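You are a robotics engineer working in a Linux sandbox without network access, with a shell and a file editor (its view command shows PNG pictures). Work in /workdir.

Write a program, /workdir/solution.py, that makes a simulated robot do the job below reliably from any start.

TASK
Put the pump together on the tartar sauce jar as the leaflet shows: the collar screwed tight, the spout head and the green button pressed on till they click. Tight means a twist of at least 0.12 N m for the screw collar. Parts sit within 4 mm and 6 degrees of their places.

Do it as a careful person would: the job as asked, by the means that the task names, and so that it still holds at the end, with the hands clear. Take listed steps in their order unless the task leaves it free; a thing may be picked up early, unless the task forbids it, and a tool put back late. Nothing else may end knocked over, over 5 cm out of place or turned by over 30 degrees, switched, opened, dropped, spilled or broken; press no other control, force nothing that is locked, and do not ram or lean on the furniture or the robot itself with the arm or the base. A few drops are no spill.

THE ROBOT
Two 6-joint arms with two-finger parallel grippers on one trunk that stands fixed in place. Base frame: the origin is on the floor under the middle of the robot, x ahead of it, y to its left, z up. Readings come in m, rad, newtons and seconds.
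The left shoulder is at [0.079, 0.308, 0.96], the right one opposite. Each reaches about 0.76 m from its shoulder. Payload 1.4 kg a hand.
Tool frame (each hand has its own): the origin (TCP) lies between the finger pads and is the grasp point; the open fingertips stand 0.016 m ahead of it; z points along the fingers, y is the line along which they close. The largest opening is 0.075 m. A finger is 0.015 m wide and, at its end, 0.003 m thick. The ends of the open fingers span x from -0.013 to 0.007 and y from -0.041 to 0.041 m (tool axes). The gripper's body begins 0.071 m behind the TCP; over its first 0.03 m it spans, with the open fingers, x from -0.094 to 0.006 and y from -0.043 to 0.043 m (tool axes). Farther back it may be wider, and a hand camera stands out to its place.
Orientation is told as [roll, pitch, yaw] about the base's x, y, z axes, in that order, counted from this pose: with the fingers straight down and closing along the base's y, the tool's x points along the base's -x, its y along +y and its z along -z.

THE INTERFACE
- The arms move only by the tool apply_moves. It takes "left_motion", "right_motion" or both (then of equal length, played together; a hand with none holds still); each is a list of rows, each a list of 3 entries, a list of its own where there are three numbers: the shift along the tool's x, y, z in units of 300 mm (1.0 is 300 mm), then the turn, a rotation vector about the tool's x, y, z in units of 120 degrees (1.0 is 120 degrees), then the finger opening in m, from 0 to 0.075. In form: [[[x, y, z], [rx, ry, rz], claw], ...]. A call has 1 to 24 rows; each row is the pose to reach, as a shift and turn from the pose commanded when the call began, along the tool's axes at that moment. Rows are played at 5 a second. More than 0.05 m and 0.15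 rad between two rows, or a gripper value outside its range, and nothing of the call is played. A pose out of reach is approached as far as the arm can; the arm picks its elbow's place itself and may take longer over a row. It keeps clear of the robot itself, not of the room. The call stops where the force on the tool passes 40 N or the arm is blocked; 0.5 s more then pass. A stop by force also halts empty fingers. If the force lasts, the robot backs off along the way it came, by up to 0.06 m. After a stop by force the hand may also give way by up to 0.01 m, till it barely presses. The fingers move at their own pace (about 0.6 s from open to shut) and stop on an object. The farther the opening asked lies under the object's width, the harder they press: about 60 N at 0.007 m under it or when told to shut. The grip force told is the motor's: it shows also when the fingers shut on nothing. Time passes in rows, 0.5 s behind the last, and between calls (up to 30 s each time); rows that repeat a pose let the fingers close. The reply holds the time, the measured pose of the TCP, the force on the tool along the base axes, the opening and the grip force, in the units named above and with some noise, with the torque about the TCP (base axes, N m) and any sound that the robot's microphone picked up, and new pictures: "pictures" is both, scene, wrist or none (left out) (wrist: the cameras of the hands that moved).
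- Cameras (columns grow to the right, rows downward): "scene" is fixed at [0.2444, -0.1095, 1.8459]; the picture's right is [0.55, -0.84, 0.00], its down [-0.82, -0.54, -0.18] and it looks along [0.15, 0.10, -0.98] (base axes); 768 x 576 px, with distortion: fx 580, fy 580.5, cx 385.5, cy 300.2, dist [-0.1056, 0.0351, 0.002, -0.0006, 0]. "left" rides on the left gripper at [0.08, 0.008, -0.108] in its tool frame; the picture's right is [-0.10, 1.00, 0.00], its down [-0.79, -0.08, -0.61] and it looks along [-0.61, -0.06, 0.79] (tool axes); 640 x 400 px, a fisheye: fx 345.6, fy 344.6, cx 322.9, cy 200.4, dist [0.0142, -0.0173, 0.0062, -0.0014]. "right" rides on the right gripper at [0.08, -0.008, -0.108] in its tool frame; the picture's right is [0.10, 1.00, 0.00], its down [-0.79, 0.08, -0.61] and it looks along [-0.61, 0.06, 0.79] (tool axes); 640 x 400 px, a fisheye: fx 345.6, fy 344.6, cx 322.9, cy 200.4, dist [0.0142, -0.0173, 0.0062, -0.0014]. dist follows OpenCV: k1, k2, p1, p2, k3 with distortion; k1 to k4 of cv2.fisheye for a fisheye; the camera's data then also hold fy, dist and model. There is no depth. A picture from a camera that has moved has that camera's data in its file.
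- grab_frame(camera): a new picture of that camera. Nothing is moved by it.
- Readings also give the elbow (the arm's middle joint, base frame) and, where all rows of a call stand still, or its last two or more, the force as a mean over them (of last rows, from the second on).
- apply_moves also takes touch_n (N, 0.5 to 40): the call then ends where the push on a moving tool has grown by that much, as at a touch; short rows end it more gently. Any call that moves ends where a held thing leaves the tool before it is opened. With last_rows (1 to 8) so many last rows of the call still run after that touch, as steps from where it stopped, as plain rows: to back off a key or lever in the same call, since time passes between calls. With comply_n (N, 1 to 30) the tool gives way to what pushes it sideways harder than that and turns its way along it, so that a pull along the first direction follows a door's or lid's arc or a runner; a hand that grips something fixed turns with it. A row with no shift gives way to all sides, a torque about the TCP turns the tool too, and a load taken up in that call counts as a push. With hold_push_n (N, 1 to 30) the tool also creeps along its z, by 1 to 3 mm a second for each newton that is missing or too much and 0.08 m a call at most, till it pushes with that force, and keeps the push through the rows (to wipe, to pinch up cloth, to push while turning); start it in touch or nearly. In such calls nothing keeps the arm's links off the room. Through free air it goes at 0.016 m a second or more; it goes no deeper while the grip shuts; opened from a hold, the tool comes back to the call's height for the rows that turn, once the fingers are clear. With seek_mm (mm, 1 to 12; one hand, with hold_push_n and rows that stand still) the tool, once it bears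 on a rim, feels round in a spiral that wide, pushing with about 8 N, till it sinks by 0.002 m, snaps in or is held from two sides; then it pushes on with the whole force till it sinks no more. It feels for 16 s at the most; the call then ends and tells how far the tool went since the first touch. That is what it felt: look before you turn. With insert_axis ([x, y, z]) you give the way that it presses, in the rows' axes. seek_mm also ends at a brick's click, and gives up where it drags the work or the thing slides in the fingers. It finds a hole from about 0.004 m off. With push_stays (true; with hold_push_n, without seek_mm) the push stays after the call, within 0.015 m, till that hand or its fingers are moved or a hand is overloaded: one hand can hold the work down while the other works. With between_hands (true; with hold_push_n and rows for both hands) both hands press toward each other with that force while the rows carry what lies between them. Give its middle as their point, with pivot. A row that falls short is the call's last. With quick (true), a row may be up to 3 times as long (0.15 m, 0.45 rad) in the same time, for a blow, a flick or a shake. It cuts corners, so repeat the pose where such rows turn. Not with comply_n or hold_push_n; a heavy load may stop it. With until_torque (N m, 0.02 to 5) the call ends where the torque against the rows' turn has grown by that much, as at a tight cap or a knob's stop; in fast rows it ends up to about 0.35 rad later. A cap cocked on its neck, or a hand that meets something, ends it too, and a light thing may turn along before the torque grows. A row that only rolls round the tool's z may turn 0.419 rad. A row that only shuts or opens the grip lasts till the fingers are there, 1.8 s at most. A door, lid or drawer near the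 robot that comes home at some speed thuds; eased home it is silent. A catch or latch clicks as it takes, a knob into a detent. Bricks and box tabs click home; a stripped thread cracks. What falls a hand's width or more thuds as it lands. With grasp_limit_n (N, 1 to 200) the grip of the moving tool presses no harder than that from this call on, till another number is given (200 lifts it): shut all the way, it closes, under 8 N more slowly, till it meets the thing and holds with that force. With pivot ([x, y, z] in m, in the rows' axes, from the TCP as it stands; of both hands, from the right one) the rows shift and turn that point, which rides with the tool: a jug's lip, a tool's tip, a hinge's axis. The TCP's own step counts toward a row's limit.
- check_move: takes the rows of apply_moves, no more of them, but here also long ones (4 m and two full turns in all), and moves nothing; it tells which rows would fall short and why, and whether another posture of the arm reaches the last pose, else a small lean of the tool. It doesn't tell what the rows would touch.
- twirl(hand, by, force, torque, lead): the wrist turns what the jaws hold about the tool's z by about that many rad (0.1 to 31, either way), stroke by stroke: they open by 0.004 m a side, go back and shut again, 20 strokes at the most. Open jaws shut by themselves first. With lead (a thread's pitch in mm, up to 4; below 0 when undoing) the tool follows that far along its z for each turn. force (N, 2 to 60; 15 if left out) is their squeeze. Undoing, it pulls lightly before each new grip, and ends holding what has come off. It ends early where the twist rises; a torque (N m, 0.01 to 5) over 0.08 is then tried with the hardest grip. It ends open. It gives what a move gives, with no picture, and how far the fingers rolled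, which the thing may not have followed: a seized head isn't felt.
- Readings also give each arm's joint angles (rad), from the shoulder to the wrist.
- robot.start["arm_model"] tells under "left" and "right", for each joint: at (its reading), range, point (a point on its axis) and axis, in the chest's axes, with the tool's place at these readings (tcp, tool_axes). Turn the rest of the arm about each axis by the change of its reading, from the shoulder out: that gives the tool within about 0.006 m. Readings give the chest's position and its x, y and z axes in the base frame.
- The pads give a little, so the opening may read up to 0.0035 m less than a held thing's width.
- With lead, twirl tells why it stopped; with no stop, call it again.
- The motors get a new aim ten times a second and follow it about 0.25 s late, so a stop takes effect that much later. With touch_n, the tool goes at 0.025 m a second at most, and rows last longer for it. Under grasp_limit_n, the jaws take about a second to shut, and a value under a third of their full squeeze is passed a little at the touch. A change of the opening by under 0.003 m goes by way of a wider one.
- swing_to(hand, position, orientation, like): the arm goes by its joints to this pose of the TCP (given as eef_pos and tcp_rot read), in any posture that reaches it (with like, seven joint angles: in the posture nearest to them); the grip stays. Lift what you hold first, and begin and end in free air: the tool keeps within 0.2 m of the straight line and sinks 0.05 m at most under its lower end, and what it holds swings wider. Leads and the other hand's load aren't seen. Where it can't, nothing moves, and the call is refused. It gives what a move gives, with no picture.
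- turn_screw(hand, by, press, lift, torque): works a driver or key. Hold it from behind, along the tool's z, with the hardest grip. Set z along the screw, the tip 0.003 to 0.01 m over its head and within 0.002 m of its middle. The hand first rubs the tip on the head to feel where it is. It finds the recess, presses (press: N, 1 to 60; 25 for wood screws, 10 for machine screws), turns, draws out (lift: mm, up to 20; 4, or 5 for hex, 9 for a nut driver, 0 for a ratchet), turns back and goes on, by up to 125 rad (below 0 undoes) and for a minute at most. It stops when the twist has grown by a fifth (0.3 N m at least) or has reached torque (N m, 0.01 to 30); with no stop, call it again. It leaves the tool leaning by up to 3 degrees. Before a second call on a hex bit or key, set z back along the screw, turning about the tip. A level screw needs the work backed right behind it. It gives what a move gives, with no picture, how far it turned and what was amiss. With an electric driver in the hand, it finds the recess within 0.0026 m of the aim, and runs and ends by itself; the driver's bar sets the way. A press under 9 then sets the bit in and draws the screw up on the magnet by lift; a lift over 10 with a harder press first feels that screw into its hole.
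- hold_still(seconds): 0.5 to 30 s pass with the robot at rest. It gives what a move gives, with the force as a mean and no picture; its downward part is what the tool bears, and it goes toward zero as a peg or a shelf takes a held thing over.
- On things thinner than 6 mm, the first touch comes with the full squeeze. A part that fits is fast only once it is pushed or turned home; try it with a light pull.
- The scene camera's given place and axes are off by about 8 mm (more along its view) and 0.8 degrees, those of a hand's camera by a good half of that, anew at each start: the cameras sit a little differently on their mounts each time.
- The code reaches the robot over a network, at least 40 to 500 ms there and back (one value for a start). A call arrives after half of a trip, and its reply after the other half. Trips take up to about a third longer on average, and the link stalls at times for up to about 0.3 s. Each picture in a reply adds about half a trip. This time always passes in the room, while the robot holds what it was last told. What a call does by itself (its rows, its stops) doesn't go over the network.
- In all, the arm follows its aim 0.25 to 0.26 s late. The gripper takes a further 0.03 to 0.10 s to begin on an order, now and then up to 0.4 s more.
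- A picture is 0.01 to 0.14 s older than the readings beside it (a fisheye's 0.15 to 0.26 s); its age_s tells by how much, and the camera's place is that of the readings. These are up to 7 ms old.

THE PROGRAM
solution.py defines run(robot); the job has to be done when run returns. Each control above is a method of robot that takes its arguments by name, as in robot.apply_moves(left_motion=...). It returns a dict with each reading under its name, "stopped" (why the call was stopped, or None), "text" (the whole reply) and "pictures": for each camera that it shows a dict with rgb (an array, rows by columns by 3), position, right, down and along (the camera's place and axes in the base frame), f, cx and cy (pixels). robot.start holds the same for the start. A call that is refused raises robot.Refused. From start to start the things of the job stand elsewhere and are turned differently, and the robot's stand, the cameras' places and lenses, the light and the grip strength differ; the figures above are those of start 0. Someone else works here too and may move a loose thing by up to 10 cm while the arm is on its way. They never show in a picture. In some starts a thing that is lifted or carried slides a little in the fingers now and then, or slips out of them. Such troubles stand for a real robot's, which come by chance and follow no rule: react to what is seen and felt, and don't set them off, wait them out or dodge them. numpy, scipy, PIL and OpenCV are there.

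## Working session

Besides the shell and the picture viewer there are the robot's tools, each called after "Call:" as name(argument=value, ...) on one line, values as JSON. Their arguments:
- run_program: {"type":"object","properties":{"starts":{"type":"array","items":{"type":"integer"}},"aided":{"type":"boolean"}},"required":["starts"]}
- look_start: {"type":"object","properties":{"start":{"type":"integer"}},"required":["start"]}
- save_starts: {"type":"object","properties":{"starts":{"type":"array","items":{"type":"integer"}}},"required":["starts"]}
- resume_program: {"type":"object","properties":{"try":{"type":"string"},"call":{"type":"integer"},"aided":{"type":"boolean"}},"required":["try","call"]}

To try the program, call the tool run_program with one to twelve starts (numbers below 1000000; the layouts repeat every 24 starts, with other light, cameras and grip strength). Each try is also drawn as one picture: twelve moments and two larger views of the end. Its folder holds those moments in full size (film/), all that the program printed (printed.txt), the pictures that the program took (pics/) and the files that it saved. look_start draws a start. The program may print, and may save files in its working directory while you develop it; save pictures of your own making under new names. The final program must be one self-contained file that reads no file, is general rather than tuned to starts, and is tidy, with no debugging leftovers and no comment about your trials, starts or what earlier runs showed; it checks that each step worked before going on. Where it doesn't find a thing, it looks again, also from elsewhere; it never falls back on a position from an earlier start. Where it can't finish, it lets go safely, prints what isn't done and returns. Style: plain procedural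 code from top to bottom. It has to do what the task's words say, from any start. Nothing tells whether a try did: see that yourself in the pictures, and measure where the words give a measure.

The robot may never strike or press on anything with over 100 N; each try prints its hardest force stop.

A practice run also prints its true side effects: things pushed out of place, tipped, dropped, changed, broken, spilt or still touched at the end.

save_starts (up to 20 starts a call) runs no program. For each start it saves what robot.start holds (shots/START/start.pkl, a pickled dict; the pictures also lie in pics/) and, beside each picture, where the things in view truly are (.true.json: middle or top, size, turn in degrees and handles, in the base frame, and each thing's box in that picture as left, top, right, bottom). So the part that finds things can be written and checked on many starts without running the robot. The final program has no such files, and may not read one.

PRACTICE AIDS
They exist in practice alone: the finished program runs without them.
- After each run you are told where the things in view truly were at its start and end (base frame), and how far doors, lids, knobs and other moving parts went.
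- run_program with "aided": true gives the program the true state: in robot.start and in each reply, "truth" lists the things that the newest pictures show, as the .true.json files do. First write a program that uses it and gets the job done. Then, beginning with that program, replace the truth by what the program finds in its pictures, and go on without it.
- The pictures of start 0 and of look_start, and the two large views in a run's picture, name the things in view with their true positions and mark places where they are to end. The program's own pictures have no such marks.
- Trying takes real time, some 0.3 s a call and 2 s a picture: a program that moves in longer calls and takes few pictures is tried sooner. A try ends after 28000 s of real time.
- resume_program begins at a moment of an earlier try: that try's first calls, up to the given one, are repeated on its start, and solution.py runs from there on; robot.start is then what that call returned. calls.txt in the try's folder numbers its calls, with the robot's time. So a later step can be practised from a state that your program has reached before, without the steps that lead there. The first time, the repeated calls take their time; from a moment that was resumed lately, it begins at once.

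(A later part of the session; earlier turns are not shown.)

```bash
cd /workdir; grep -v nudge runs/019_start38/notes.txt | grep -v '^  look' | grep -v '^   truth' | cut -c1-170 | awk '/plunger_taken/{f=1} f' | head -200
```

```text
CHECKPOINT plunger_taken call 216 t 459.6 cpu 108.0954
travel right 3 spare 0.0013 ends [35.   21.89] rows 15
watch left -1.4 0.2 0.28 2.3548
measure plunger 0.47/137 [  0.12  -0.64  -1.74 -13.35   1.82  -0.03] jar 0.33/14 [ 0.48 -0.03  0.01  0.04  0.11 -0.56] lid 0.39/182 [-0.   -0.18 -0.16  0.31  0.13 -0.9 ] 
line up plunger 0 [  0.5   -0.29 -13.18  28.26 -18.43   0.06] height 18.752
  settled 6 [ 0.06  0.04 -0.1  -1.36  4.13 28.84]
measure plunger 0.47/136 [-0.19  0.98  0.04  2.32  0.38  0.13] jar 0.34/14 [ 0.04 -0.02 -0.    0.    0.01 -0.04] lid 0.41/187 [ 0.03  0.    0.   -0.01  0.03 -0.01] barrel
line up plunger 1 [ 0.09 -0.83 -1.55 -4.82  7.99  0.13] height 7.1265
dipped plunger [ -1.56   0.69 -13.81 -15.84  24.85   1.31] F [ 0.  -0.1 -0.1]
CHECKPOINT plunger_entered call 227 t 479.7 cpu 111.1985
  lowered plunger 27.7441 [-0.13  1.44  1.38  4.01 -4.71  3.91] F [3.1 2.7 0.5] [ -3.66 -20.28   8.18 -10.55   9.74  -7.92]
  lowered plunger 24.1203 [-1.15  2.09 -0.29  1.41  3.57 -1.41] F [-0.1 -0.3  0.4] [ -7.08   7.83  13.2  -14.96  -7.18   3.81]
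  lowered plunger 8.8254 [-1.23  1.59 -0.95  0.53  5.28  0.4 ] F [2.1 2.3 0.6] [ -6.05 -27.4   14.16 -15.62  10.01 -10.98]
touched plunger [-1.99  1.08 -1.36 -0.78  6.44  4.74] F [-0.5  0.   3.4]
measure plunger 0.44/64 [-0.82 -0.07 -2.78  0.26  1.2  -0.  ] jar 0.35/14 [ 0.29 -0.18 -0.01  0.01  0.07 -0.35] lid 0.41/189 [ 0.12 -0.2   0.08  0.4   0.38  1.02] barrel 
SEAT plunger 0.4418 [-0.51 -0.31 -2.78  0.26  1.2  -0.  ] height 124.2238
CHECKPOINT plunger_done call 234 t 491.7 cpu 112.5957
grip collar [ inf 0.94] [315.  16.]
FETCH collar 0.938 right shift inf
travel right 2 spare 0.0088 ends [35.   33.75] rows 18
sight collar right score 0.5455 75 moved [ 0.06  0.51 -0.03  1.05  1.2   0.  ] view [-1.37  0.2   0.91 -0.76  0.36 -0.65] [('spout board', 0.43, 80), ('ring', 0.56, 41), 
  settled 1 [-0.19  0.98 -0.01 -5.35  5.13 -5.41]
reached collar [ 0.12 -1.04  1.02  5.35 -5.13  5.41] F [0.  0.3 1.2]
gripped collar 0.052 [-0.56 -0.6   0.54  6.26 -2.43 12.45] F [-0.5  0.6  2.9]
CHECKPOINT collar_taken call 241 t 509.8 cpu 114.0633
travel right 2 spare 0.004 ends [35.   28.95] rows 27
watch left -1.0 0.2 0.34 4.8092
travel left 0 spare 0.01 ends [35. 35.] rows 6
measure collar 0.55/133 [ 1.58 -1.04 -0.78 -4.18 -8.73  0.05] jar 0.26/11 [ 0.1   0.58 -0.14 -0.15 -0.11 -1.  ] lid 0.38/187 [-0.72 -0.59  0.3   0.69 -0.32  2.12] barrel 
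line up collar 0 [ -3.73  -2.61 -39.1   17.23  13.14  -0.01] height 44.6558
  settled 1 [  0.01  -0.13  -1.33   1.27  14.12 -24.81]
measure collar 0.53/135 [-0.3  -0.02  0.4  -5.21 -3.61 -0.09] jar 0.28/33 [ 0.05  0.01 -0.01 -0.01 -0.   -0.09] lid 0.38/192 [0.12 0.   0.03 0.05 0.02 0.16] barrel 0.26/1
line up collar 1 [ 0.93  0.09 -1.63  5.91 17.23 -0.07] height 7.1822
  settled 3 [  0.14  -0.26  -0.74  -0.25  16.56 -26.37]
measure collar 0.52/135 [-0.29  0.13  0.21 -0.5  -0.42  0.05] jar 0.30/31 [ 0.02  0.01 -0.01 -0.01 -0.   -0.03] lid 0.38/192 [ 0.07 -0.03  0.01  0.03 -0.    0.09] barrel 
line up collar 2 [ 0.42 -0.47 -0.95 -0.35 16.73 -0.07] height 6.5041
  settled 5 [ 0.1  -0.27  1.01  5.07 18.33 -0.39]
measure collar 0.53/134 [ 0.67 -0.8   0.12 -1.77 -1.32 -0.23] jar 0.31/34 [ 0.03 -0.01 -0.01 -0.   -0.   -0.02] lid 0.37/191 [ 0.03 -0.02  0.02  0.03 -0.02  0.14] barrel 
line up collar 3 [-0.44  0.54  0.05  7.63 20.76 -0.12] height 4.603
  settled 7 [ 0.1  -0.13  1.26 -4.33 10.35  0.94]
measure collar 0.49/135 [-0.39  0.36  0.14 -0.76 -0.61 -0.03] jar 0.31/34 [-0.03 -0.02 -0.    0.   -0.01  0.02] lid 0.36/190 [ 0.03  0.02  0.03  0.03 -0.03  0.09] barrel 
line up collar 4 [ 0.69 -0.5   0.09 -3.4  13.25 -0.03] height 3.4471
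  settled 3 [  0.09  -0.31   0.26  -4.53  17.75 -18.19]
measure collar 0.52/134 [-0.42  0.68  0.03  0.79 -0.39 -0.06] jar 0.31/32 [ 0.01  0.   -0.01 -0.   -0.01 -0.02] lid 0.36/188 [-0.06 -0.06  0.03  0.04 -0.03  0.18] barrel 
line up collar 5 [ 0.43 -0.94  0.33 -5.65 18.   -0.06] height 3.2038
  settled 3 [ 0.11 -0.02  0.53  6.18 22.41  9.81]
measure collar 0.53/134 [ 0.86 -1.08 -0.24 -2.97  2.49 -0.2 ] jar 0.30/37 [ 0.02 -0.02 -0.    0.   -0.   -0.04] lid 0.36/189 [-0.03 -0.    0.02  0.03 -0.08  0.24] barrel 
line up collar 6 [-0.9   1.37  0.67  9.34 19.93 -0.11] height 2.8678
dipped collar [  0.97  -1.58 -14.02 -29.61  12.02  -5.21] F [-0.5 -0.1  0.6]
CHECKPOINT collar_entered call 275 t 564.8 cpu 123.1779
  lowered collar 42.2888 [-0.17  0.02 -1.2  -6.62  0.55  0.64] F [3.7 1.3 0.3] [ -3.82 -25.69  12.07 -14.57 -13.82   5.21]
  lowered collar 36.0875 [-0.49  0.47 -2.08 -4.69  0.78  0.19] F [0.  0.5 1.2] [ -7.16  14.73   8.14  -9.7  -12.43 -11.8 ]
  lowered collar 19.0066 [-1.65 -0.38  3.05 -6.15  3.    4.74] F [-0.3 -0.3  5.9] [ -6.62  18.41  19.81 -29.99 -11.96  -8.36]
touched collar [-1.77 -0.39  6.46 -5.77  4.88  4.18] F [-4.5 -1.5  7.4]
measure collar 0.56/139 [  1.14   0.18   1.97  -5.53 -13.03  -0.04] jar 0.35/30 [-0.4  -0.12 -0.13 -0.04 -0.22  0.36] lid 0.43/135 [-0.5   0.36 -0.11  0.2  -0.19  3.61] b
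SEAT collar 0.5617 [  1.14   0.18   1.97  -5.53 -13.03   0.04] height 151.9675
CHECKPOINT collar_done call 282 t 577.5 cpu 124.5153
grip collar [2.03 1.65] [90.  8.]
travel left 0 spare 0.01 ends [35. 35.] rows 17
travel right 0 spare 0.0032 ends [27.44 29.17] rows 3
sight collar right score 0.4997 69 moved [-0.18 -0.65 -0.   -0.45  0.41  0.  ] view [ 0.03  0.1   0.09  0.47 -0.22 -0.04] []
  settled 2 [ 0.55 -0.08  0.9  -7.89  0.7  -2.17]
reached collar [-0.55  0.01  0.08  7.89 -0.7   2.17] F [3.2 1.9 0.4]
stroke 0 1.5421 from [ 0.33  0.2   0.63  9.13 -7.26  1.2 ] end [-0.47  1.78  0.63  5.48 -4.51 28.67] F [3.2 4.1 2.5] [-0.22, 0.02, 0.09] 0.0535
stroke 1 1.5397 from [-0.67 -3.28 -1.77 -2.5   3.21 -0.69] end [-1.22  0.58  1.17  2.36  0.49 31.05] F [3.7 3.2 0.9] [-0.17, -0.04, 0.08] 0.0535
stroke 2 1.5426 from [-1.03 -1.45 -1.68 -5.38  6.13  3.58] end [-1.69  0.22  0.99 -4.45  6.83 28.2 ] F [2.5 2.7 0.9] [-0.03, -0.01, 0.01] 0.0533
stroke 3 1.5416 from [-0.39 -1.23 -1.24 -2.65  1.34  3.62] end [-1.5   0.91  1.13 -0.61  2.46 29.2 ] F [2.7 3.6 0.5] [-0.05, -0.08, 0.03] 0.0534
stroke 4 1.5425 from [-0.3  -0.95  0.74 -1.48  1.23  4.49] end [-1.38  0.99  1.18 -0.54  2.66 28.34] F [3.9 4.  0.2] [-0.2, 0.05, 0.07] 0.0532
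stroke 5 1.5397 from [-1.03 -1.49 -1.41 -2.52  4.58  6.83] end [-1.53  0.55  0.88 -2.79  3.58 31.1 ] F [3.8 3.  1.3] [-0.01, 0.08, 0.08] 0.0533
stroke 6 1.5403 from [-0.55 -1.23  0.34 -0.68  1.41  4.34] end [-1.3   0.82  0.54 -0.7   2.47 30.48] F [2.9 2.1 0.9] [-0.03, 0.04, 0.09] 0.0534
stroke 7 1.5441 from [-0.86 -0.98 -0.63 -4.43  5.22  5.27] end [-1.75  0.74  0.79 -3.5   4.56 26.66] F [2.4 2.6 0.9] [-0.01, 0.05, 0.06] 0.053
stroke 8 1.5416 from [-0.79 -0.59  1.59 -2.59  1.19  5.31] end [-2.17  0.9   0.92 -2.47  6.69 29.22] F [2.4 1.6 0.5] [0.12, -0.09, 0.1] 0.053
stroke 9 1.5431 from [-0.85 -1.24 -0.39 -3.57  3.31  5.24] end [-1.52  0.71  0.81 -1.64  3.6  27.65] F [2.9 2.9 0.6] [-0.05, -0.11, 0.05] 0.0524
stroke 10 1.5486 from [-0.02 -1.01 -0.13 -2.53  3.26  3.72] end [-1.61  1.35  1.19  4.09 -2.44 22.15] F [ 2.1  2.9 -1.1] [-0.07, -0.09, 0.06] 0.053
stroke 11 1.5274 from [-0.58 -0.97 -0.24 -0.62  1.31  3.53] end [-1.8   0.79  0.8  -0.34  1.76 43.4 ] F [2.5 2.7 0.1] [0.04, -0.06, 0.18] 0.0528
STOPPED stopped in row 4 (right hand): the torque grew by the amount asked; the commanded pose is now the measured one
stroke 12 0.2468 from [-0.34 -0.65  1.06 -2.59  3.33  5.25] end [   0.45   -3.31    1.13   -2.62    3.87 1323.95] F [-0.1  1.6  0. ] [0.01, 0.03, -0.13] 0.0517
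CHECKPOINT tight call 340 t 748.8 cpu 127.7684
watch left -1.0 0.2 0.34 4.8607
travel left 0 spare 0.01 ends [35. 35.] rows 17
measure collar 0.54/139 [ 0.95  0.39 -0.37 -4.27 -5.22 -0.  ] jar 0.53/70 [-0.57 -1.12  0.13  0.01  0.01  0.37] lid 0.44/132 [  0.18   0.2   -0.17   0.12   1.11 -10.68] b
SEAT collar 0.5402 [ 0.95  0.39 -7.37 -4.27 -5.22 -0.01] height 142.6342
travel right 2 spare 0.0017 ends [27.18 35.  ] rows 20
CHECKPOINT tight_done call 344 t 763.2 cpu 130.9494
grip ring [ inf 1.18] [330.   8.]
FETCH ring 1.1827 right shift inf
travel right 0 spare 0.01 ends [35. 35.] rows 13
sight ring right score 0.5377 41 moved [ 1.08  0.24 -0.01 -0.12 -0.14 -0.  ] view [-0.17 -0.04  0.33 -0.31  0.17 -0.17] []
  settled 1 [-1.01  0.58 -2.62  8.35 13.72 10.59]
reached ring [ -1.13  -0.48  -0.9   -7.57  -4.87 -15.11] F [0.4 0.7 0.9]
gripped ring 0.0239 [ -2.46  -0.18  -1.39  -6.15  -0.74 -16.76] F [0.  0.2 2.3]
CHECKPOINT ring_taken call 352 t 781.8 cpu 133.6237
travel right 3 spare 0.002 ends [35.   22.68] rows 29
watch left -1.0 0.2 0.34 4.7431
travel left 0 spare 0.01 ends [35. 35.] rows 4
measure ring 0.38/60 [ 1.05  1.42 -0.38 54.03 -5.91  0.45] jar 0.49/31 [ 0.02 -0.12  0.04 -0.01 -0.05  0.37] lid 0.41/103 [-0.22  0.03 -0.18 -0.1   0.18 -9.47] barrel 0.0
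line up ring 0 [ -1.    -3.01 -11.97 -38.28  -0.43   0.3 ] height 17.5246
  settled 1 [ -0.27   0.2    1.45 -11.22  -5.54 -42.83]
measure ring 0.35/59 [-0.14  0.29  0.23 19.76  4.    0.45] jar 0.49/31 [ 0.02 -0.02  0.    0.    0.   -0.01] lid 0.42/105 [-0.07  0.   -0.   -0.01 -0.   -0.61] barrel 0.0
line up ring 1 [ -0.01  -0.03   0.04 -33.27  -7.64   0.11] height 4.3583
  settled 0 [ -0.01  -0.03   0.04 -33.27  -7.64   0.11]
measure ring 0.36/57 [ 0.03  0.09 -0.    7.83  0.78  0.14] jar 0.48/31 [-0.   -0.02  0.    0.   -0.    0.03] lid 0.43/105 [-0.01  0.01 -0.01 -0.02 -0.   -0.6 ] barrel 0.0
line up ring 2 [  0.13  -0.35   0.04 -41.51  -8.07   0.19] height 4.133
  settled 6 [ -0.06   0.22   0.46 -33.55  -7.98   9.91]
measure ring 0.37/58 [ 0.12  0.   -0.27 -1.27  3.94 -0.01] jar 0.48/33 [-0.02 -0.09  0.    0.    0.    0.01] lid 0.44/105 [-0.01  0.   -0.02 -0.02 -0.01 -0.52] barrel 0.0
line up ring 3 [ -0.13   0.1    0.1  -33.33 -10.24   0.05] height 3.4378
dipped ring [  0.66  -0.04 -15.42   6.37  40.82   4.65] F [-1.6 -1.1  0.3]
CHECKPOINT ring_entered call 368 t 815.0 cpu 142.4948
  lowered ring 41.7795 [ 1.36 -0.46  1.07  2.51 -2.86 -5.18] F [3.3 2.5 1.9] [  5.32 -26.25  13.24  -9.66  10.25   8.6 ]
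  lowered ring 37.8539 [-0.85  0.22  0.6   1.44 -3.15 -0.26] F [3.5 2.2 0.9] [  1.16 -20.3    5.32  -5.77  -8.85 -11.18]
  lowered ring 23.4526 [ 0.65  0.61  0.88  1.81 -6.47  0.06] F [0.3 0.  1.9] [ -3.6   20.22   7.14  -3.32   7.23 -10.01]
  lowered ring 9.333 [-0.36 -0.41  0.16 -0.71 -0.1   2.85] F [0.6 0.  3.4] [ 3.36 20.03  5.12 -5.9  -6.5  -6.22]
touched ring [-0.84  0.14  2.77 -2.79  0.18  3.81] F [-0.5 -0.5  6.4]
measure ring 0.43/70 [-0.25 -0.18  1.29 19.61  3.82  0.03] jar 0.54/40 [-0.09 -0.16  0.05 -0.05 -0.04  0.21] lid 0.45/109 [-0.06  0.11 -0.09 -0.32 -0.6  -4.65] barrel 0.0
SEAT ring 0.4334 [-0.25 -0.18  1.24 19.61  3.82 -0.03] height 174.1216
CHECKPOINT ring_done call 376 t 828.7 cpu 144.7027
grip ring [ inf 1.25] [ 0. 16.]
FETCH ring 1.2539 right shift inf
travel right 82 spare 0.0006 ends [17.06 35.  ] rows 38
sight ring right score 0.5366 41 moved [ 0.87  0.07 -0.01 -0.09 -0.12 -0.  ] view [-0.14 -0.01  0.42 -0.38 -0.05 -0.14] []
  settled 2 [ 0.37  0.74 -0.27  1.88  2.78  4.18]
reached ring [-1.31  0.3  -1.74  0.06  2.53 -2.77] F [-0.8  0.4  4. ]
gripped ring 0.024 [-1.   -1.55 -1.57 -8.97  2.51 -2.07] F [-1.3  0.8  3.9]
CHECKPOINT ring_taken call 386 t 860.5 cpu 152.2178
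travel right 2 spare 0.002 ends [35.   22.02] rows 30
watch left -1.0 0.2 0.34 5.0852
measure ring 0.46/62 [  1.54  -1.96   0.32 -46.07   3.16  -0.44] jar 0.16/3 [-0.06 -0.03  0.   -0.    0.    0.1 ] lid 0.38/90 [ 0.14 -0.27 -0.03 -0.08  0.01 -4.53] ring 0
line up ring 0 [ -2.24   0.42 -13.18  63.61  -7.26   0.27] height 18.7158
  settled 6 [ -0.2   -0.19   0.59  -3.97   4.89 -19.63]
measure ring 0.46/64 [ -0.35   1.18  -0.3  -12.55   2.31  -0.36] jar 0.06/1 [-0. -0.  0.  0.  0.  0.] lid 0.37/89 [-0.08 -0.04  0.   -0.   -0.01 -0.16] ring 0.45/71 [ 0.0
line up ring 1 [ 0.53 -1.54  0.03  6.67  4.16  0.05] height 4.6361
  settled 4 [-0.28 -0.24  0.06 11.41  8.96 -2.08]
measure ring 0.45/63 [  0.     0.15   0.59 -13.57  -4.03  -0.35] jar 0.13/2 [ 0. -0. -0. -0. -0.  0.] lid 0.36/89 [-0.03 -0.07 -0.01 -0.   -0.02 -0.13] ring 0.47/71 [ 0.0
line up ring 2 [-0.24 -0.79  0.03 25.93 11.47 -0.01] height 5.2608
  settled 2 [-0.01 -0.01 -0.22 25.12  7.62 13.6 ]
measure ring 0.46/62 [ 0.06 -0.05  0.   -2.52 -2.44 -0.  ] jar 0.12/2 [-0.01 -0.    0.    0.    0.    0.01] lid 0.38/90 [ 0.01 -0.02 -0.   -0.01 -0.02 -0.05] ring 0.47/71
line up ring 3 [-0.02 -0.25 -0.05 28.24  9.38  0.  ] height 5.5769
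dipped ring [ -0.03   0.15 -12.35 -51.96  18.18   2.74] F [-0.9 -0.2  1.2]
CHECKPOINT ring_entered call 406 t 897.8 cpu 160.5051
  lowered ring 32.9156 [ 0.18 -0.1   0.1  -2.98 -4.51  1.45] F [2.6 1.6 2.3] [ -3.59 -18.11   7.38  -8.19 -14.21 -10.42]
  lowered ring 28.0199 [-0.16  0.44  1.55 -3.45 -5.96  8.62] F [-0.9  0.   1.7] [ -5.03  21.22  11.55 -13.19 -15.62  -5.28]
  lowered ring 14.5692 [-0.5  -0.18  0.49 -1.67 -1.97  2.15] F [0.1 0.3 3.9] [ -3.15  22.83   8.27 -11.72 -14.05   7.47]
touched ring [-0.47 -0.25  3.   -1.73 -0.12  0.58] F [-2.6 -0.5  4.9]
measure ring 0.41/70 [-0.65 -0.02  0.8  -1.65 -5.21  0.01] jar 0.06/1 [-0.15 -0.    0.01  0.    0.01  0.11] lid 0.40/91 [-0.07 -0.16 -0.19 -0.24 -0.09 -1.82] ring 0.42/44
SEAT ring 0.4068 [-0.65 -0.02  0.56 -1.65 -5.21  0.  ] height 184.8171
CHECKPOINT ring_done call 413 t 909.1 cpu 163.418
grip spout [ inf 2.25] [30. 16.]
FETCH spout 2.2456 right shift inf
travel right 140 spare -0.0002 ends [19.06 34.21] rows 47
travel left 0 spare 0.01 ends [35. 35.] rows 17
travel right 3 spare 0.0002 ends [17.85 34.21] rows 38
sight spout right score 0.4289 94 moved [ 1.17 -0.98 -0.01  0.14  1.1   5.84] view [-0.33  0.    0.32 -0.35  0.23 -0.26] []
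  settled 1 [-0.22 -0.53  0.73  7.51  3.01  6.05]
reached spout [ 0.21  0.59  0.25 -7.51 -3.01 -6.05] F [-0.2  0.   1.9]
gripped spout 0.0288 [ 0.13  0.3   0.06 -9.36 -1.89 -8.98] F [-0.9  1.   3.2]
```

```bash
cd /workdir; cat src/10_base.py src/20_arm.py
```

```text
"""Puts the sauce pump together on the jar, as the leaflet shows.

The arms first calibrate themselves on the grain of the table and find the parts. The jar is
drawn to where both arms work well, and each part is then gripped, lined up under both hand
cameras, set in and checked. Lengths are in m, angles in rad, poses are (position, axes).
"""
import re

import cv2
import numpy as np
from scipy.ndimage import map_coordinates
from scipy.spatial import ConvexHull, cKDTree
from scipy.spatial.transform import Rotation

TABLE = 0.74
UP = np.array([0.0, 0.0, 1.0])
FINGERS_DOWN = np.diag([-1.0, 1.0, -1.0])
WIDE = 0.075
CUBE = np.array([[x, y, z] for x in (-1, 1) for y in (-1, 1) for z in (-1, 1)])


class Setback(Exception):
    """A step that didn't go as meant; it may be tried again after a new look."""


# ---------------------------------------------------------------- geometry

def turn(vector):
    """Rotation matrices of rotation vectors."""
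    vector = np.asarray(vector, float)
    return Rotation.from_rotvec(vector.reshape(-1, 3)).as_matrix().reshape(vector.shape[:-1] + (3, 3))


def turn_vector(matrix):
    """Rotation vectors of rotation matrices."""
    return Rotation.from_matrix(matrix.reshape(-1, 3, 3)).as_rotvec().reshape(matrix.shape[:-1])


def apply(matrix, vector):
    return np.einsum("...ij,...j->...i", matrix, vector)


def back(matrix):
    return np.swapaxes(matrix, -1, -2)


def norm(vector):
    return np.linalg.norm(vector, axis=-1)


def unit(vector):
    return vector / (norm(vector)[..., None] + 1e-12)


def wrap(angle, period=2 * np.pi):
    return (angle + period / 2) % period - period / 2


def heading(yaw):
    return np.stack([np.cos(yaw), np.sin(yaw), 0 * yaw], -1)


def tool_axes(yaw, tilt):
    """Fingers down, then leaned forward by tilt toward the heading yaw."""
    return turn(np.multiply.outer(yaw, UP)) @ turn(np.multiply.outer(tilt, [0, -1, 0])) @ FINGERS_DOWN


def pose_error(goal, pose):
    return np.concatenate([goal[0] - pose[0], turn_vector(goal[1] @ back(pose[1]))], -1)


def compose(outer, inner):
    return outer[0] + apply(outer[1], inner[0]), outer[1] @ inner[1]


def invert(pose):
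    return -apply(back(pose[1]), pose[0]), back(pose[1])


def raised(pose, height):
    return pose[0] + np.multiply.outer(height, UP), pose[1]


def spot(pose, height):
    """The point at that height on a thing's own axis."""
    return pose[0] + pose[1][..., 2] * height


def yaw_of(axes):
    return np.arctan2(axes[..., 1, 0], axes[..., 0, 0])


def lean_of(axes):
    return np.arccos(np.clip(axes[..., 2, 2], -1, 1))


def nudge(pose, change):
    return pose[0] + change[..., :3], turn(change[..., 3:]) @ pose[1]


# ---------------------------------------------------------------- the arms

JOINTS = [0, 1, 3, 4, 5, 6]
# What parts the true tool from the one that is read: the tool's seat (shift, turn), the joints'
# zeros, their sag under the arm's weight, their play, and the shift of the arm's foot.
ERROR_GUESS = np.array([0] * 12 + [0, -.01, -.02, -.04, -.04, 0] + [.0035, .0006, 0, .0006, .002, .002] + [0] * 3)
ERROR_SPREAD = np.array([.006] * 3 + [.04] * 3 + [.012, .02, .025, .03, .025, .01]
                        + [1e-5, .006, .015, .03, .03, 1e-5] + [.0005] * 6 + [.0015] * 3)
# How far each joint trails its command when it has turned down and up.
FRICTION_LAG = np.array([[-.006, -.018, -.015, -.016, -.011, -.011], [.006, .023, .012, .013, .011, .011]])
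# The least step that friction lets each joint make, how far off it may come to rest, and its stiffness in N m a rad.
JOINT_JUMP = np.array([.002, .007, .015, .007, .003, .006])
JOINT_SCATTER = np.array([.003, .003, .005, .0035, .0015, .004])
JOINT_STIFFNESS = np.array([80, 80, 80, 13, 10, 10])
JOINT_CHOICES = (np.arange(64)[:, None] >> np.arange(6)) & 1
SAME = np.zeros(3), np.eye(3)


def new_arm(start, name):
    model, chest = start["arm_model"][name], np.array(start["chest position"])
    side = 1 if name == "left" else -1
    camera_axes = np.array([[-.0976 * side, .9952, 0], [-.787, -.0772 * side, -.6121], [-.6092, -.0597 * side, .7908]])
    arm = dict(name=name, side=side, zero=np.array(model["at"])[JOINTS], range=np.array(model["range"])[JOINTS],
               points=np.array(model["point"])[JOINTS] + chest, axes=unit(np.array(model["axis"])[JOINTS]),
               tool=(np.array(model["tcp"]) + chest, turn(turn_vector(np.array(model["tool_axes"]).T))),
               camera=(np.array([.08, .0085 * side, -.1083]), turn(turn_vector(camera_axes.T))),
               errors=ERROR_GUESS.copy(), fix=SAME, lag=FRICTION_LAG.copy(), opening=WIDE, held=None)
    arm["q"] = arm["aim"] = arm["zero"].copy()
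    arm["play"] = np.zeros(6)
    return arm


def chain(arm, q):
    """The tool's pose as it is read at joint angles q, its Jacobian, and a point on each joint's axis."""
    q = np.asarray(q, float)
    turns = turn(arm["axes"] * (q - arm["zero"])[..., None])
    pose = np.zeros(q.shape[:-1] + (3,)), np.broadcast_to(np.eye(3), q.shape[:-1] + (3, 3))
    axes, points = [], []
    for j, (axis, point) in enumerate(zip(arm["axes"], arm["points"])):
        axes.append(pose[1] @ axis)
        points.append(pose[0] + pose[1] @ point)
        pose = compose(pose, (point - turns[..., j, :, :] @ point, turns[..., j, :, :]))
    pose, axes, points = compose(pose, arm["tool"]), np.stack(axes, -2), np.stack(points, -2)
    return pose, back(np.concatenate([np.cross(axes, pose[0][..., None, :] - points), axes], -1)), points


def weight_arms(arm, q):
    """Each joint's lever on the weight of the hand."""
    pose, jacobian, _ = chain(arm, q)
    lever = pose[1] @ [-.044, 0, -.12]
    return jacobian[..., 2, :] + jacobian[..., 3, :] * lever[..., 1:2] - jacobian[..., 4, :] * lever[..., 0:1]


def bend(arm, q, play=0.0):
    """How far the joints truly are from their readings."""
    errors = arm["errors"]
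    return errors[6:12] + errors[12:18] * weight_arms(arm, q) - errors[18:24] * play


def tool_seat(arm):
    """The true tool in the axes of the one that is read, with the fix that the last look found for this posture."""
    return compose((arm["errors"][:3], turn(arm["errors"][3:6])), arm["fix"])


def true_pose(arm, q, play=0.0):
    position, axes = compose(chain(arm, q + bend(arm, q, play))[0], tool_seat(arm))
    return position + arm["errors"][24:], axes


def tool_pose(arm):
    return true_pose(arm, arm["q"], arm["play"])


def angles_for(arm, goal, q, margin=0.0):
    """Joint angles near q at which the tool is read to be at goal, and whether it gets there."""
    shape, weights = q.shape, np.array([1, 1, 1, .2, .2, .2])
    position, axes, q = goal[0].reshape(-1, 3), np.broadcast_to(goal[1], shape[:-1] + (3, 3)).reshape(-1, 3, 3), q.reshape(-1, 6).copy()
    busy, miss = np.arange(len(q)), np.full(len(q), np.inf)
    for _ in range(25):
        pose, jacobian, _ = chain(arm, q[busy])
        error, jacobian = pose_error((position[busy], axes[busy]), pose) * weights, jacobian * weights[:, None]
        step = np.linalg.solve(back(jacobian) @ jacobian + 5e-5 * np.eye(6), apply(back(jacobian), error)[..., None])[..., 0]
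        step *= .35 / np.maximum(np.abs(step).max(-1, keepdims=True), .35)
        q[busy] = np.clip(q[busy] + step, arm["range"][:, 0] + margin, arm["range"][:, 1] - margin)
        gaining = norm(error) < .97 * miss[busy]
        miss[busy] = norm(error)
        busy = busy[gaining & (miss[busy] > 2e-5)]
        if not len(busy):
            break
    return q.reshape(shape), (miss < 5e-4).reshape(shape[:-1])


def solve(arm, goal, q=None):
    """Joint angles that bring the tool truly to goal, near q if that is given, and whether they do."""
    if q is None:
        away = goal[0] - arm["points"][0]
        q = np.zeros(away.shape[:-1] + (6,)) + [0, .4, 1.7, .6, 1.57, 0]
        q[..., 0] = -arm["side"] * np.arctan2(away[..., 1], away[..., 0])
        q[..., 5] = np.clip(wrap(q[..., 0] + arm["side"] * np.arctan2(-goal[1][..., 0, 1], goal[1][..., 1, 1])), -1.9, 1.9)
    read = compose((goal[0] - arm["errors"][24:], goal[1]), invert(tool_seat(arm)))
    bent, reached = angles_for(arm, read, np.broadcast_to(q, read[0].shape[:-1] + (6,)), .09)
    q = np.clip(bent - bend(arm, bent - arm["errors"][6:12]), arm["range"][:, 0] + .04, arm["range"][:, 1] - .04)
    return q, reached & (q[..., 2] > .3)


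def take_readings(world, reply):
    world["reply"] = reply
    heard(reply)  #DBG
    for name, arm in world["arms"].items():
        axes = Rotation.from_euler("xyz", reply[name + "_tcp_rot"]).as_matrix() @ FINGERS_DOWN
        told = np.array(reply[name + "_joint angles"])[JOINTS]
        arm["q"] = angles_for(arm, (np.array(reply[name + "_eef_pos"]), axes), told)[0]
        arm["play"] = np.tanh((arm["aim"] - arm["q"]) / .005)
        arm["gap"] = reply[name + "_gripper_width"]
        arm["force"] = np.array(reply[name + "_force"])
        if arm["held"]:
            arm["held"]["pose"] = compose(tool_pose(arm), arm["held"]["grasp"])
        world.setdefault("log", []).append((name, reply["t"], arm["q"], arm["aim"], arm["force"], np.array(reply[name + "_ft_torque"]), arm["gap"]))  #DBG


def swing(world, arm, q):
    """Goes to q by an absolute command, after which the commanded pose is known again."""
    position, axes = chain(arm, q)[0]
    reply = world["robot"].swing_to(hand=arm["name"], position=position.tolist(),
                                    orientation=Rotation.from_matrix(axes @ FINGERS_DOWN).as_euler("xyz").tolist(),
                                    like=np.insert(q, 2, 0).tolist())
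    arm["aim"] = q
    take_readings(world, reply)


def short_rows(arm, aims):
    """The commanded joint angles, with rows put in where a step would be too long for one."""
    rows, last = [], arm["aim"]
    for aim in aims:
        error = pose_error(chain(arm, aim)[0], chain(arm, last)[0])
        rows += list(np.linspace(last, aim, int(max(norm(error[:3]) / .046, norm(error[3:]) / .14)) + 2)[1:])
        last = aim
    return np.array(rows)


def command(world, aims, **options):
    """Plays rows of commanded joint angles, given by the arm's name. Returns the last reply."""
    aims = {name: short_rows(world["arms"][name], rows) for name, rows in aims.items()}
    count = max(len(rows) for rows in aims.values())
    for first in range(0, count, 24):
        request, played = {key: value for key, value in options.items() if key != "pictures" or first + 24 >= count}, {}
        for name, rows in aims.items():
            arm = world["arms"][name]
            rows = rows[np.minimum(np.arange(first, min(first + 24, count)), len(rows) - 1)]
            shift, axes = compose(invert(chain(arm, arm["aim"])[0]), chain(arm, rows)[0])
            request[name + "_motion"] = [[s, t, arm["opening"]] for s, t in zip((shift / .3).tolist(), (turn_vector(axes) / np.radians(120)).tolist())]
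            played[name] = np.vstack([arm["aim"], rows])
        reply = world["robot"].apply_moves(**request)
        short = re.search(r"(\w+) hand out of reach.*?\(row (\d+): .*?short by ([\d.]+) m", reply["text"])
        for name, rows in played.items():
            last, share = rows[:int(short[2]) + 1][-2:] if short else rows[-2:], 0
            if short and short[1] == name:
                share = min(float(short[3]) / (norm(np.diff(chain(world["arms"][name], last)[0][0], axis=0))[0] + 1e-6), 1)
            world["arms"][name]["aim"] = share * last[0] + (1 - share) * last[1]
        take_readings(world, reply)
        if short:
            note("SHORT", short[0])  #DBG
            world["elbow room"] += .015
            raise Setback(f"the {short[1]} arm had to keep clear of the robot")
        if reply["stopped"]:
            note("STOPPED", reply["stopped"])  #DBG
            for name in aims:
                world["arms"][name]["aim"] = world["arms"][name]["q"]
            break
    return reply


def lead(arm, path):
    """Commands that lead each joint along the path by as much as it trails."""
    aims, last, ahead = [], arm["q"], arm["aim"] - arm["q"]
    for q in path:
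        moves = np.abs(q - last) > .0015
        ahead = np.where(moves, np.where(q > last, arm["lag"][1], arm["lag"][0]), ahead)
        last = np.where(moves, q, last)
        aims.append(last + ahead)
    return aims


def follow(world, paths, free=True, **options):
    """Takes the named arms along paths of joint angles; in free air it learns how far they trail."""
    before = {name: world["arms"][name]["aim"] for name in paths}
    reply = command(world, {name: lead(world["arms"][name], path) for name, path in paths.items()}, **options)
    for name in paths if free and not reply["stopped"] else []:
        arm = world["arms"][name]
        trail = arm["aim"] - arm["q"]
        for lag, usual in zip(arm["lag"], FRICTION_LAG):
            seen = (np.abs(arm["aim"] - before[name]) > .001) & (trail * usual > 0)
            lag += seen * .5 * (np.clip(trail / usual, .3, 2.2) * usual - lag)
    return reply


def joint_line(arm, start, end, pace=1.0):
    """Rows from start to end, straight in the joints, that begin and end gently."""
    poses = chain(arm, np.linspace(start, end, 9))[0]
    steps = pose_error((poses[0][1:], poses[1][1:]), (poses[0][:-1], poses[1][:-1]))
    count = int(8 * max(norm(steps[:, :3]).max() / .036, norm(steps[:, 3:]).max() / .11) / pace) + 1
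    speed = np.minimum(np.minimum(np.arange(count + 1) + .5, np.arange(count + 1)[::-1] + .5), 1)
    return list(start + (np.cumsum(speed) / speed.sum())[:, None] * (end - start))


def tool_line(arm, goal, step=.012):
    """Rows that take the tool straight from where it is to goal."""
    start = tool_pose(arm)
    error = pose_error(goal, start)
    count = int(max(norm(error[:3]), norm(error[3:]) / 4) / step) + 1
    return list(solve(arm, nudge(start, np.linspace(0, 1, count + 1)[1:, None] * error), arm["q"])[0])


def point_jacobian(arm, point):
    """How a point that rides with the tool, given in the base frame, follows the joints."""
    jacobian = chain(arm, arm["q"])[1]
    jacobian[:3] += np.cross(jacobian[3:].T, point - tool_pose(arm)[0]).T
    return jacobian


def misfit(error, within):
    """An error of pose as a share of its limits: sideways, in height, in lean and in yaw."""
    return max(np.array([norm(error[:2]), abs(error[2]), norm(error[3:5]), abs(error[5])]) / within)


def settle(world, arm, goal, point, within, tries=8):
    """Nudges the joints till a point that rides with the tool is where it is at goal, within the limits of misfit.

    A joint can't make less than its jump, so each nudge uses only the joints that promise the best result.
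    """
    weights, marker = 1 / np.repeat(within, (2, 1, 2, 1)), (point, np.eye(3))
    for count in range(tries):
        now = compose(tool_pose(arm), marker)
        error, jacobian = pose_error(compose(goal, marker), now), point_jacobian(arm, now[0]) * weights[:, None]
        choices = jacobian * JOINT_CHOICES[:, None]
        steps = np.linalg.solve(back(choices) @ choices + 100 * np.eye(6), (error * weights @ choices)[..., None])[..., 0]
        steps = np.sign(steps) * np.clip(np.abs(steps), JOINT_JUMP, .1) * JOINT_CHOICES
        costs = norm(error * weights - steps @ jacobian.T) ** 2 + JOINT_CHOICES @ (JOINT_SCATTER * norm(jacobian.T)) ** 2 + 100 * norm(steps) ** 2
        if misfit(error, within) < 1 or costs.argmin() == 0:
            break
        before = arm["q"]  #DBG
        if follow(world, {arm["name"]: [arm["q"] + steps[costs.argmin()]] * 2})["stopped"]:
            raise Setback(f"the {arm['name']} hand met something")
        note("    nudge", error * 1e3, "ask", steps[costs.argmin()] * 1e3, "got", (arm["q"] - before) * 1e3)  #DBG
    note("  settled", count, pose_error(compose(goal, marker), compose(tool_pose(arm), marker)) * 1e3)  #DBG
```

```bash
cd /workdir; cat src/70_mount.py src/80_run.py
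```

```text
# ---------------------------------------------------------------- setting parts in

# For each part: what it goes on or into, the height of the mouth there, how high up the part it meets that,
# how high over the table it is let go, and how far off it may be sideways.
MOUNTS = {"lid": ("jar", .124, 0, .1175, .001), "barrel": ("lid", .0343, 0, .032, .0015), "ball": ("barrel", .134, 0, .168, .002),
          "spring": ("barrel", .134, 0, .123, .0009), "plunger": ("barrel", .134, 0, .127, .0008), "collar": ("plunger", .1043, .022, .150, .0005),
          "ring": ("plunger", .1043, 0, .172, .0005), "spout": ("plunger", .1043, 0, .221, .0006), "button": ("spout", .0385, 0, .251, .0006)}
# How loosely each part sits: sideways, in height, in lean and in yaw.
LOOSENESS = {"jar": (.0007, .0003, .001, .004), "lid": (.0007, .0004, .002, .005), "barrel": (.0005, .0004, .004, 0), "plunger": (.0005, .001, .03, 0),
             "collar": (.0005, .001, .01, 0), "ring": (.0005, .001, .02, 0), "spout": (.0007, .0007, .02, .03), "button": (.0007, .0007, .02, 0)}
PRINTED = .02


def label_side(world):
    """Which of the jar's sides bears the label; sides that haven't shown yet are looked at."""
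    jar = named(world, "jar")
    for tries in range(9):
        prints = np.array([np.median(seen) if seen else np.nan for seen in jar["print"]])
        unseen = np.flatnonzero(np.isnan(prints))
        if (prints > PRINTED).any() or not len(unseen):
            return np.nanargmax(prints)
        if len(unseen) == 1:
            return unseen[0]
        outward = yaw_of(jar["pose"][1]) + (unseen[tries // 2 % len(unseen)] - 1) * np.pi / 2
        arm = list(world["arms"].values())[tries % 2]
        park(world, other_arm(world, arm))
        if watch(world, arm, spot(jar["pose"], .07) + heading(outward) * .06, outward + np.pi, slopes=(.6, .4, .8), distances=(.18, .22, .28)):
            read_label(world, look(world, arm))
    raise Setback("the jar's label can't be seen")


def seat_pose(world, kind):
    """Where a part is to be when it is let go."""
    jar, parts = named(world, "jar"), pump(world)
    axis = jar if kind == "lid" else named(world, "lid" if kind == "barrel" else "barrel")
    tops = [thing["pose"][0][2] + SHAPES[thing["kind"]][0]["high"] - TABLE for thing in parts if kind == "ring" and thing["kind"] in ("collar", "ring")]
    height = max(tops) - .0005 if tops else MOUNTS[kind][3]
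    yaw = yaw_of(jar["pose"][1]) + (label_side(world) * np.pi / 2 if kind == "spout" else 0)
    return np.r_[spot(axis["pose"], .12 * (axis["kind"] == "barrel"))[:2], TABLE + height], turn(yaw * UP)


def mouth_pose(world, thing):
    """Where a part is when it just meets what it goes on or into, turned as near to its present yaw as it may be."""
    base, height, lead = MOUNTS[thing["kind"]][:3]
    yaw, period = yaw_of(thing["pose"][1]), GRIPS[thing["kind"]][2]
    if period:
        yaw += wrap(yaw_of(seat_pose(world, thing["kind"])[1]) - yaw, period)
    return spot(named(world, base)["pose"], height) - UP * lead, turn(yaw * UP)


def rise_for(world, thing):
    """How far over its seat a part is clear of the pump."""
    return mouth_pose(world, thing)[0][2] + MOUNTS[thing["kind"]][2] + .022 - seat_pose(world, thing["kind"])[0][2]


def fetch(world, thing):
    """Has a hand take a part so that it can set it in; where no grip is good for both, the part is first stood elsewhere."""
    kind, arms, things = thing["kind"], list(world["arms"].values()), lying(world, thing)
    onward = [place_costs(arm, kind, seat_pose(world, kind), rise_for(world, thing), things) for arm in arms]
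    for shifts in range(3):
        picks = [pick_costs(arm, thing, things) for arm in arms]
        cost, arm, grip = best_grip(world, kind, np.add(picks, onward))
        shift = plan_shift(world, thing, picks, things, onward) if cost > AWKWARD and shifts < 2 else (np.inf,)
        note("FETCH", kind, cost, arm["name"], "shift", shift[0])  #DBG
        if not shift[0] < cost - 1:
            break
        take(world, shift[1], thing, shift[2])
        set_down(world, shift[1], shift[3])
    if not np.isfinite(cost):
        raise Setback(f"there is no way to take the {kind} to its place")
    take(world, arm, thing, grip)
    return arm


def measure(world, arm, thing, looseness, anew):
    """Fits a part and the pump to new views from both hands; anew, it reckons with the pump having shifted."""
    views, parts = look(world, arm, other_arm(world, arm)), [other for other in pump(world) if other is not thing]
    freedoms = [freedom(*np.repeat(LOOSENESS[other["kind"]], (2, 1, 2, 1))) * (1 if anew else .25) for other in parts]
    before = [t["pose"] for t in [thing] + parts + views]  #DBG
    fit([thing] + parts, [looseness] + freedoms, views, lying(world, thing, *parts), .007 * anew, [slack * (1 if anew else .6) for slack in view_slack(views)])
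    adopt(world, views)
    if arm["held"]:
        thing["grasp"] = compose(invert(tool_pose(arm)), thing["pose"])
    note("measure", *[f'{t.get("kind", t.get("name"))} {t.get("score", 0):.2f}/{t.get("seen", 0)} {pose_error(t["pose"], b) * 1e3}' for t, b in zip([thing] + parts + views, before)])  #DBG
    for view in views: view["fitted"] = [dict(t) for t in world["things"]]  #DBG
    tell(world)  #DBG
    if np.average([other["score"] for other in parts], weights=[other["seen"] + 1 for other in parts]) < LEAST_SCORE:
        lose(named(world, "jar"), "the jar isn't where it was")
    if anew:
        read_label(world, views)


def line_up(world, arm):
    """Brings the held part to where a short dip takes it into the mouth. Returns its height over that."""
    thing = arm["held"]
    kind, marker = thing["kind"], (UP * MOUNTS[thing["kind"]][2], np.eye(3))
    within = np.array([MOUNTS[kind][4], .002, .03, .02 if GRIPS[kind][2] else .3])
    for count in range(7):
        measure(world, arm, thing, grasp_freedom(arm) * (kind != "ball"), count == 0)
        mouth = mouth_pose(world, thing)
        height = thing["pose"][0][2] - mouth[0][2]
        goal = over(arm, hold_pose(arm, mouth), np.clip(height, .0035, .0055))
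        error = pose_error(compose(compose(goal, thing["grasp"]), marker), compose(thing["pose"], marker))
        note("line up", kind, count, error * 1e3, "height", height * 1e3)  #DBG
        if misfit(error, within) < 1 + .1 * count or count == 6:
            return height
        if height > .012:
            go_straight(world, arm, over(arm, hold_pose(arm, mouth), .008), .008)
        settle(world, arm, goal, compose(thing["grasp"], marker)[0], within * .8)


def enter(world, arm):
    """Takes the held part over the pump and dips it in; where it comes to rest on a rim, it is lifted and lined up again."""
    thing, watcher = arm["held"], other_arm(world, arm)
    kind, rise = thing["kind"], rise_for(world, thing)
    hover(world, arm, hold_pose(arm, plan_place(world, arm, seat_pose(world, kind), rise)), rise)
    if not watch(world, watcher, mouth_pose(world, thing)[0] + UP * .005, drop=rise + .01):
        raise Setback("the other hand's camera has no view of the work")
    for _ in range(4):
        height = line_up(world, arm)
        mouth = mouth_pose(world, thing)
        probe = min(mouth[0][2] - seat_pose(world, kind)[0][2], .012)
        if kind == "ball":
            return
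        dip(world, arm, height + probe + .002)
        note("dipped", kind, pose_error(thing["pose"], mouth) * 1e3, "F", arm["force"])  #DBG
        if kind in ("spout", "button"): measure(world, arm, thing, grasp_freedom(arm), False); return  #DBG
        if mouth[0][2] - thing["pose"][0][2] > .55 * probe:
            return
        measure(world, arm, thing, grasp_freedom(arm), False)  #DBG
        go_straight(world, arm, hold_pose(arm, raised(mouth, .007)), .004, free=False)
    raise Setback(f"the {kind} doesn't go in")


def lower(world, arm):
    """Slides the held part down to its seat in short steps; where it wedges, it is eased back and set upright."""
    thing, step = arm["held"], .005
    seat = seat_pose(world, thing["kind"])[0], mouth_pose(world, thing)[1]
    for _ in range(18):
        height, lag = thing["pose"][0][2] - seat[0][2], arm["lag"].copy()
        if height < .008:
            if thing["kind"] != "spring":
                dip(world, arm, max(height, 0) + .004)
            note("touched", thing["kind"], pose_error(thing["pose"], seat) * 1e3, "F", arm["force"])  #DBG
            return
        goal = raised(seat, max(height - step, .003))
        go_straight(world, arm, hold_pose(arm, goal), .005)
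        error = pose_error(thing["pose"], goal)
        note("  lowered", thing["kind"], height * 1e3, error * 1e3, "F", arm["force"], (arm["aim"] - arm["q"]) * 1e3)  #DBG
        if step > 0 and (error[2] > .009 or norm(error[3:5]) > .045):
            arm["lag"], step = lag, -.006
            measure(world, arm, thing, grasp_freedom(arm), False)
        else:
            step = .005 if step < 0 or norm(error[3:5]) > .025 else .015
    raise Setback(f"the {thing['kind']} doesn't slide down")


def press(world, arm):
    """Presses the held part straight down, harder and harder till it clicks. Tells whether it did."""
    thing, start, clicked = arm["held"], tool_pose(arm), False
    for force in (4, 8, 13, 18, 23, 28, 33):
        q = solve(arm, raised(start, tool_pose(arm)[0][2] - start[0][2]), arm["q"])[0]
        aim = q - force * point_jacobian(arm, thing["pose"][0])[2] / JOINT_STIFFNESS
        reply = command(world, {arm["name"]: [(arm["aim"] + aim) / 2, aim, aim]})
        note("  press", force, pose_error(tool_pose(arm), start) * 1e3, "F", arm["force"], reply[arm["name"] + "_ft_torque"], arm["gap"])  #DBG
        clicked = "click" in reply["text"]
        if clicked or reply["stopped"]:
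            break
    command(world, {arm["name"]: list(np.linspace(arm["aim"], arm["q"], 4)[1:])})
    note("  unloaded", pose_error(tool_pose(arm), start) * 1e3, "F", arm["force"])  #DBG
    return clicked


def check_seat(world, arm, thing, sunk=0.0):
    """Looks whether a part that has been let go sits as it should."""
    kind = thing["kind"]
    thing["pose"] = seat_pose(world, kind)[0] - UP * sunk, mouth_pose(world, thing)[1]
    if parked(other_arm(world, arm)):
        watch(world, other_arm(world, arm), middle_of(thing))
    measure(world, arm, thing, freedom(.001, .001, .003, .03, .03, .03 * (kind in UNROUND)), True)
    error = pose_error(thing["pose"], (seat_pose(world, kind)[0], mouth_pose(world, thing)[1]))
    note("SEAT", kind, thing["score"], error * 1e3, "height", (thing["pose"][0][2] - TABLE) * 1e3)  #DBG
    thing["seated"] = True


def mount(world, kind):
    """Sets a part of the kind in."""
    locate(world, "jar")
    arm = fetch(world, locate(world, kind))
    thing = arm["held"]
    checkpoint(world, kind + "_taken")  #DBG
    enter(world, arm)
    checkpoint(world, kind + "_entered")  #DBG
    if kind in ("spout", "button"):
        set_fingers(world, arm, 0, grasp_limit_n=60)
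        park(world, other_arm(world, arm))
        note("PRESSED", kind, press(world, arm))  #DBG
    else:
        lower(world, arm)
    if kind in ("ball", "spring"):
        forget(world, thing)
    let_go(world, arm)
    if kind not in ("ball", "spring"):
        check_seat(world, arm, thing)
    else: look(world, arm, other_arm(world, arm)); tell(world, kind)  #DBG


def tighten(world):
    """Screws the collar on, stroke by stroke, till the twist tells that it is tight."""
    collar, arms = named(world, "collar"), list(world["arms"].values())
    collar["pose"] = collar["pose"][0], np.eye(3)
    costs = [ease(arm, compose(collar["pose"], grips("collar")), (0, .02), WIDE - .004, lying(world)) + grip_costs("collar") for arm in arms]
    above = [ease(arm, compose(collar["pose"], grips("collar")), (lift_height(collar),), WIDE, lying(world)) for arm in arms]
    cost, arm, grip = best_grip(world, "collar", np.max([np.roll(costs, steps, 1) for steps in range(7)], 0) + .3 * np.array(above))
    if not np.isfinite(cost):
        raise Setback("the collar can't be reached to turn it")
    park(world, other_arm(world, arm))
    reach_for(world, arm, collar, grip, WIDE)
    axis, turns = collar["pose"][0], np.linspace(0, -np.pi / 2, 16)[1:]
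    start = compose((axis, np.eye(3)), grip)
    for stroke in range(16):
        set_fingers(world, arm, 0, grasp_limit_n=15)
        if not .045 < arm["gap"] < .056:
            raise Setback("the fingers missed the collar")
        held = tool_pose(arm)
        poses = compose((axis + UP * .003 * turns[:, None] / 2 / np.pi - UP * .001, turn(turns[:, None] * UP)), (held[0] - axis, held[1]))
        reply = follow(world, {arm["name"]: list(solve(arm, poses)[0])}, free=False, until_torque=.2, **({"pictures": "wrist"} if stroke % 2 else {}))  #DBG
        turned = -turn_vector(tool_pose(arm)[1] @ held[1].T)[2]
        note("stroke", stroke, turned, "from", pose_error(held, start) * 1e3, "end", pose_error(tool_pose(arm), (poses[0][-1], poses[1][-1])) * 1e3, "F", arm["force"], reply[arm["name"] + "_ft_torque"], arm["gap"])  #DBG
        tell(world, "collar", "jar", "lid", "plunger")  #DBG
        set_fingers(world, arm, WIDE)
        if reply["stopped"] and turned < .5:
            break
        start = raised(start, -.003 * turned / 2 / np.pi)
        go_along(world, arm, joint_line(arm, arm["q"], solve(arm, compose((axis, turn(-turned / 2 * UP)), (start[0] - axis, start[1])))[0])[:-1]
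                 + joint_line(arm, solve(arm, compose((axis, turn(-turned / 2 * UP)), (start[0] - axis, start[1])))[0], solve(arm, start)[0]))
    draw_up(world, arm, .05)

# ---------------------------------------------------------------- the job

ATTEMPTS = 6


def look_over(world):
    """Calibrates the arms and finds everything on the table."""
    scene = new_view(world, "scene", world["robot"].start["pictures"]["scene"])
    for arm in world["arms"].values():
        swing(world, arm, solve(arm, (np.array([.3, .42 * arm["side"], 1.0]), tool_axes(0., .1)))[0])
    views = look_round(world)
    register(world, [scene], .01)
    survey(world, views + [scene])
    if any(thing["kind"] == "jar" for thing in world["things"]):
        read_label(world, views + [scene])


def recover(world):
    """Gets back to where a step can begin: the hands clear and empty, and all things' places known."""
    for arm in world["arms"].values():
        set_fingers(world, arm, arm["opening"] if arm["held"] else max(arm["opening"], min(arm["gap"] + .016, WIDE)))
        check_hold(arm)
        if not parked(arm):
            draw_up(world, arm, .04)
    for kind in [thing["kind"] for thing in world["things"] if thing.get("lost")]:
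        locate(world, kind)
    for arm in world["arms"].values():
        if arm["held"]:
            put_aside(world, arm)


def persist(world, step, *arguments):
    """Does a step, and after a setback does it again."""
    for attempt in range(ATTEMPTS):
        try:
            if attempt:
                recover(world)
            return step(world, *arguments)
        except (Setback, world["robot"].Refused) as trouble:
            print(f"Setback: {trouble}.")
            note("SETBACK", trouble)  #DBG
    raise Setback("it went wrong each time")
```

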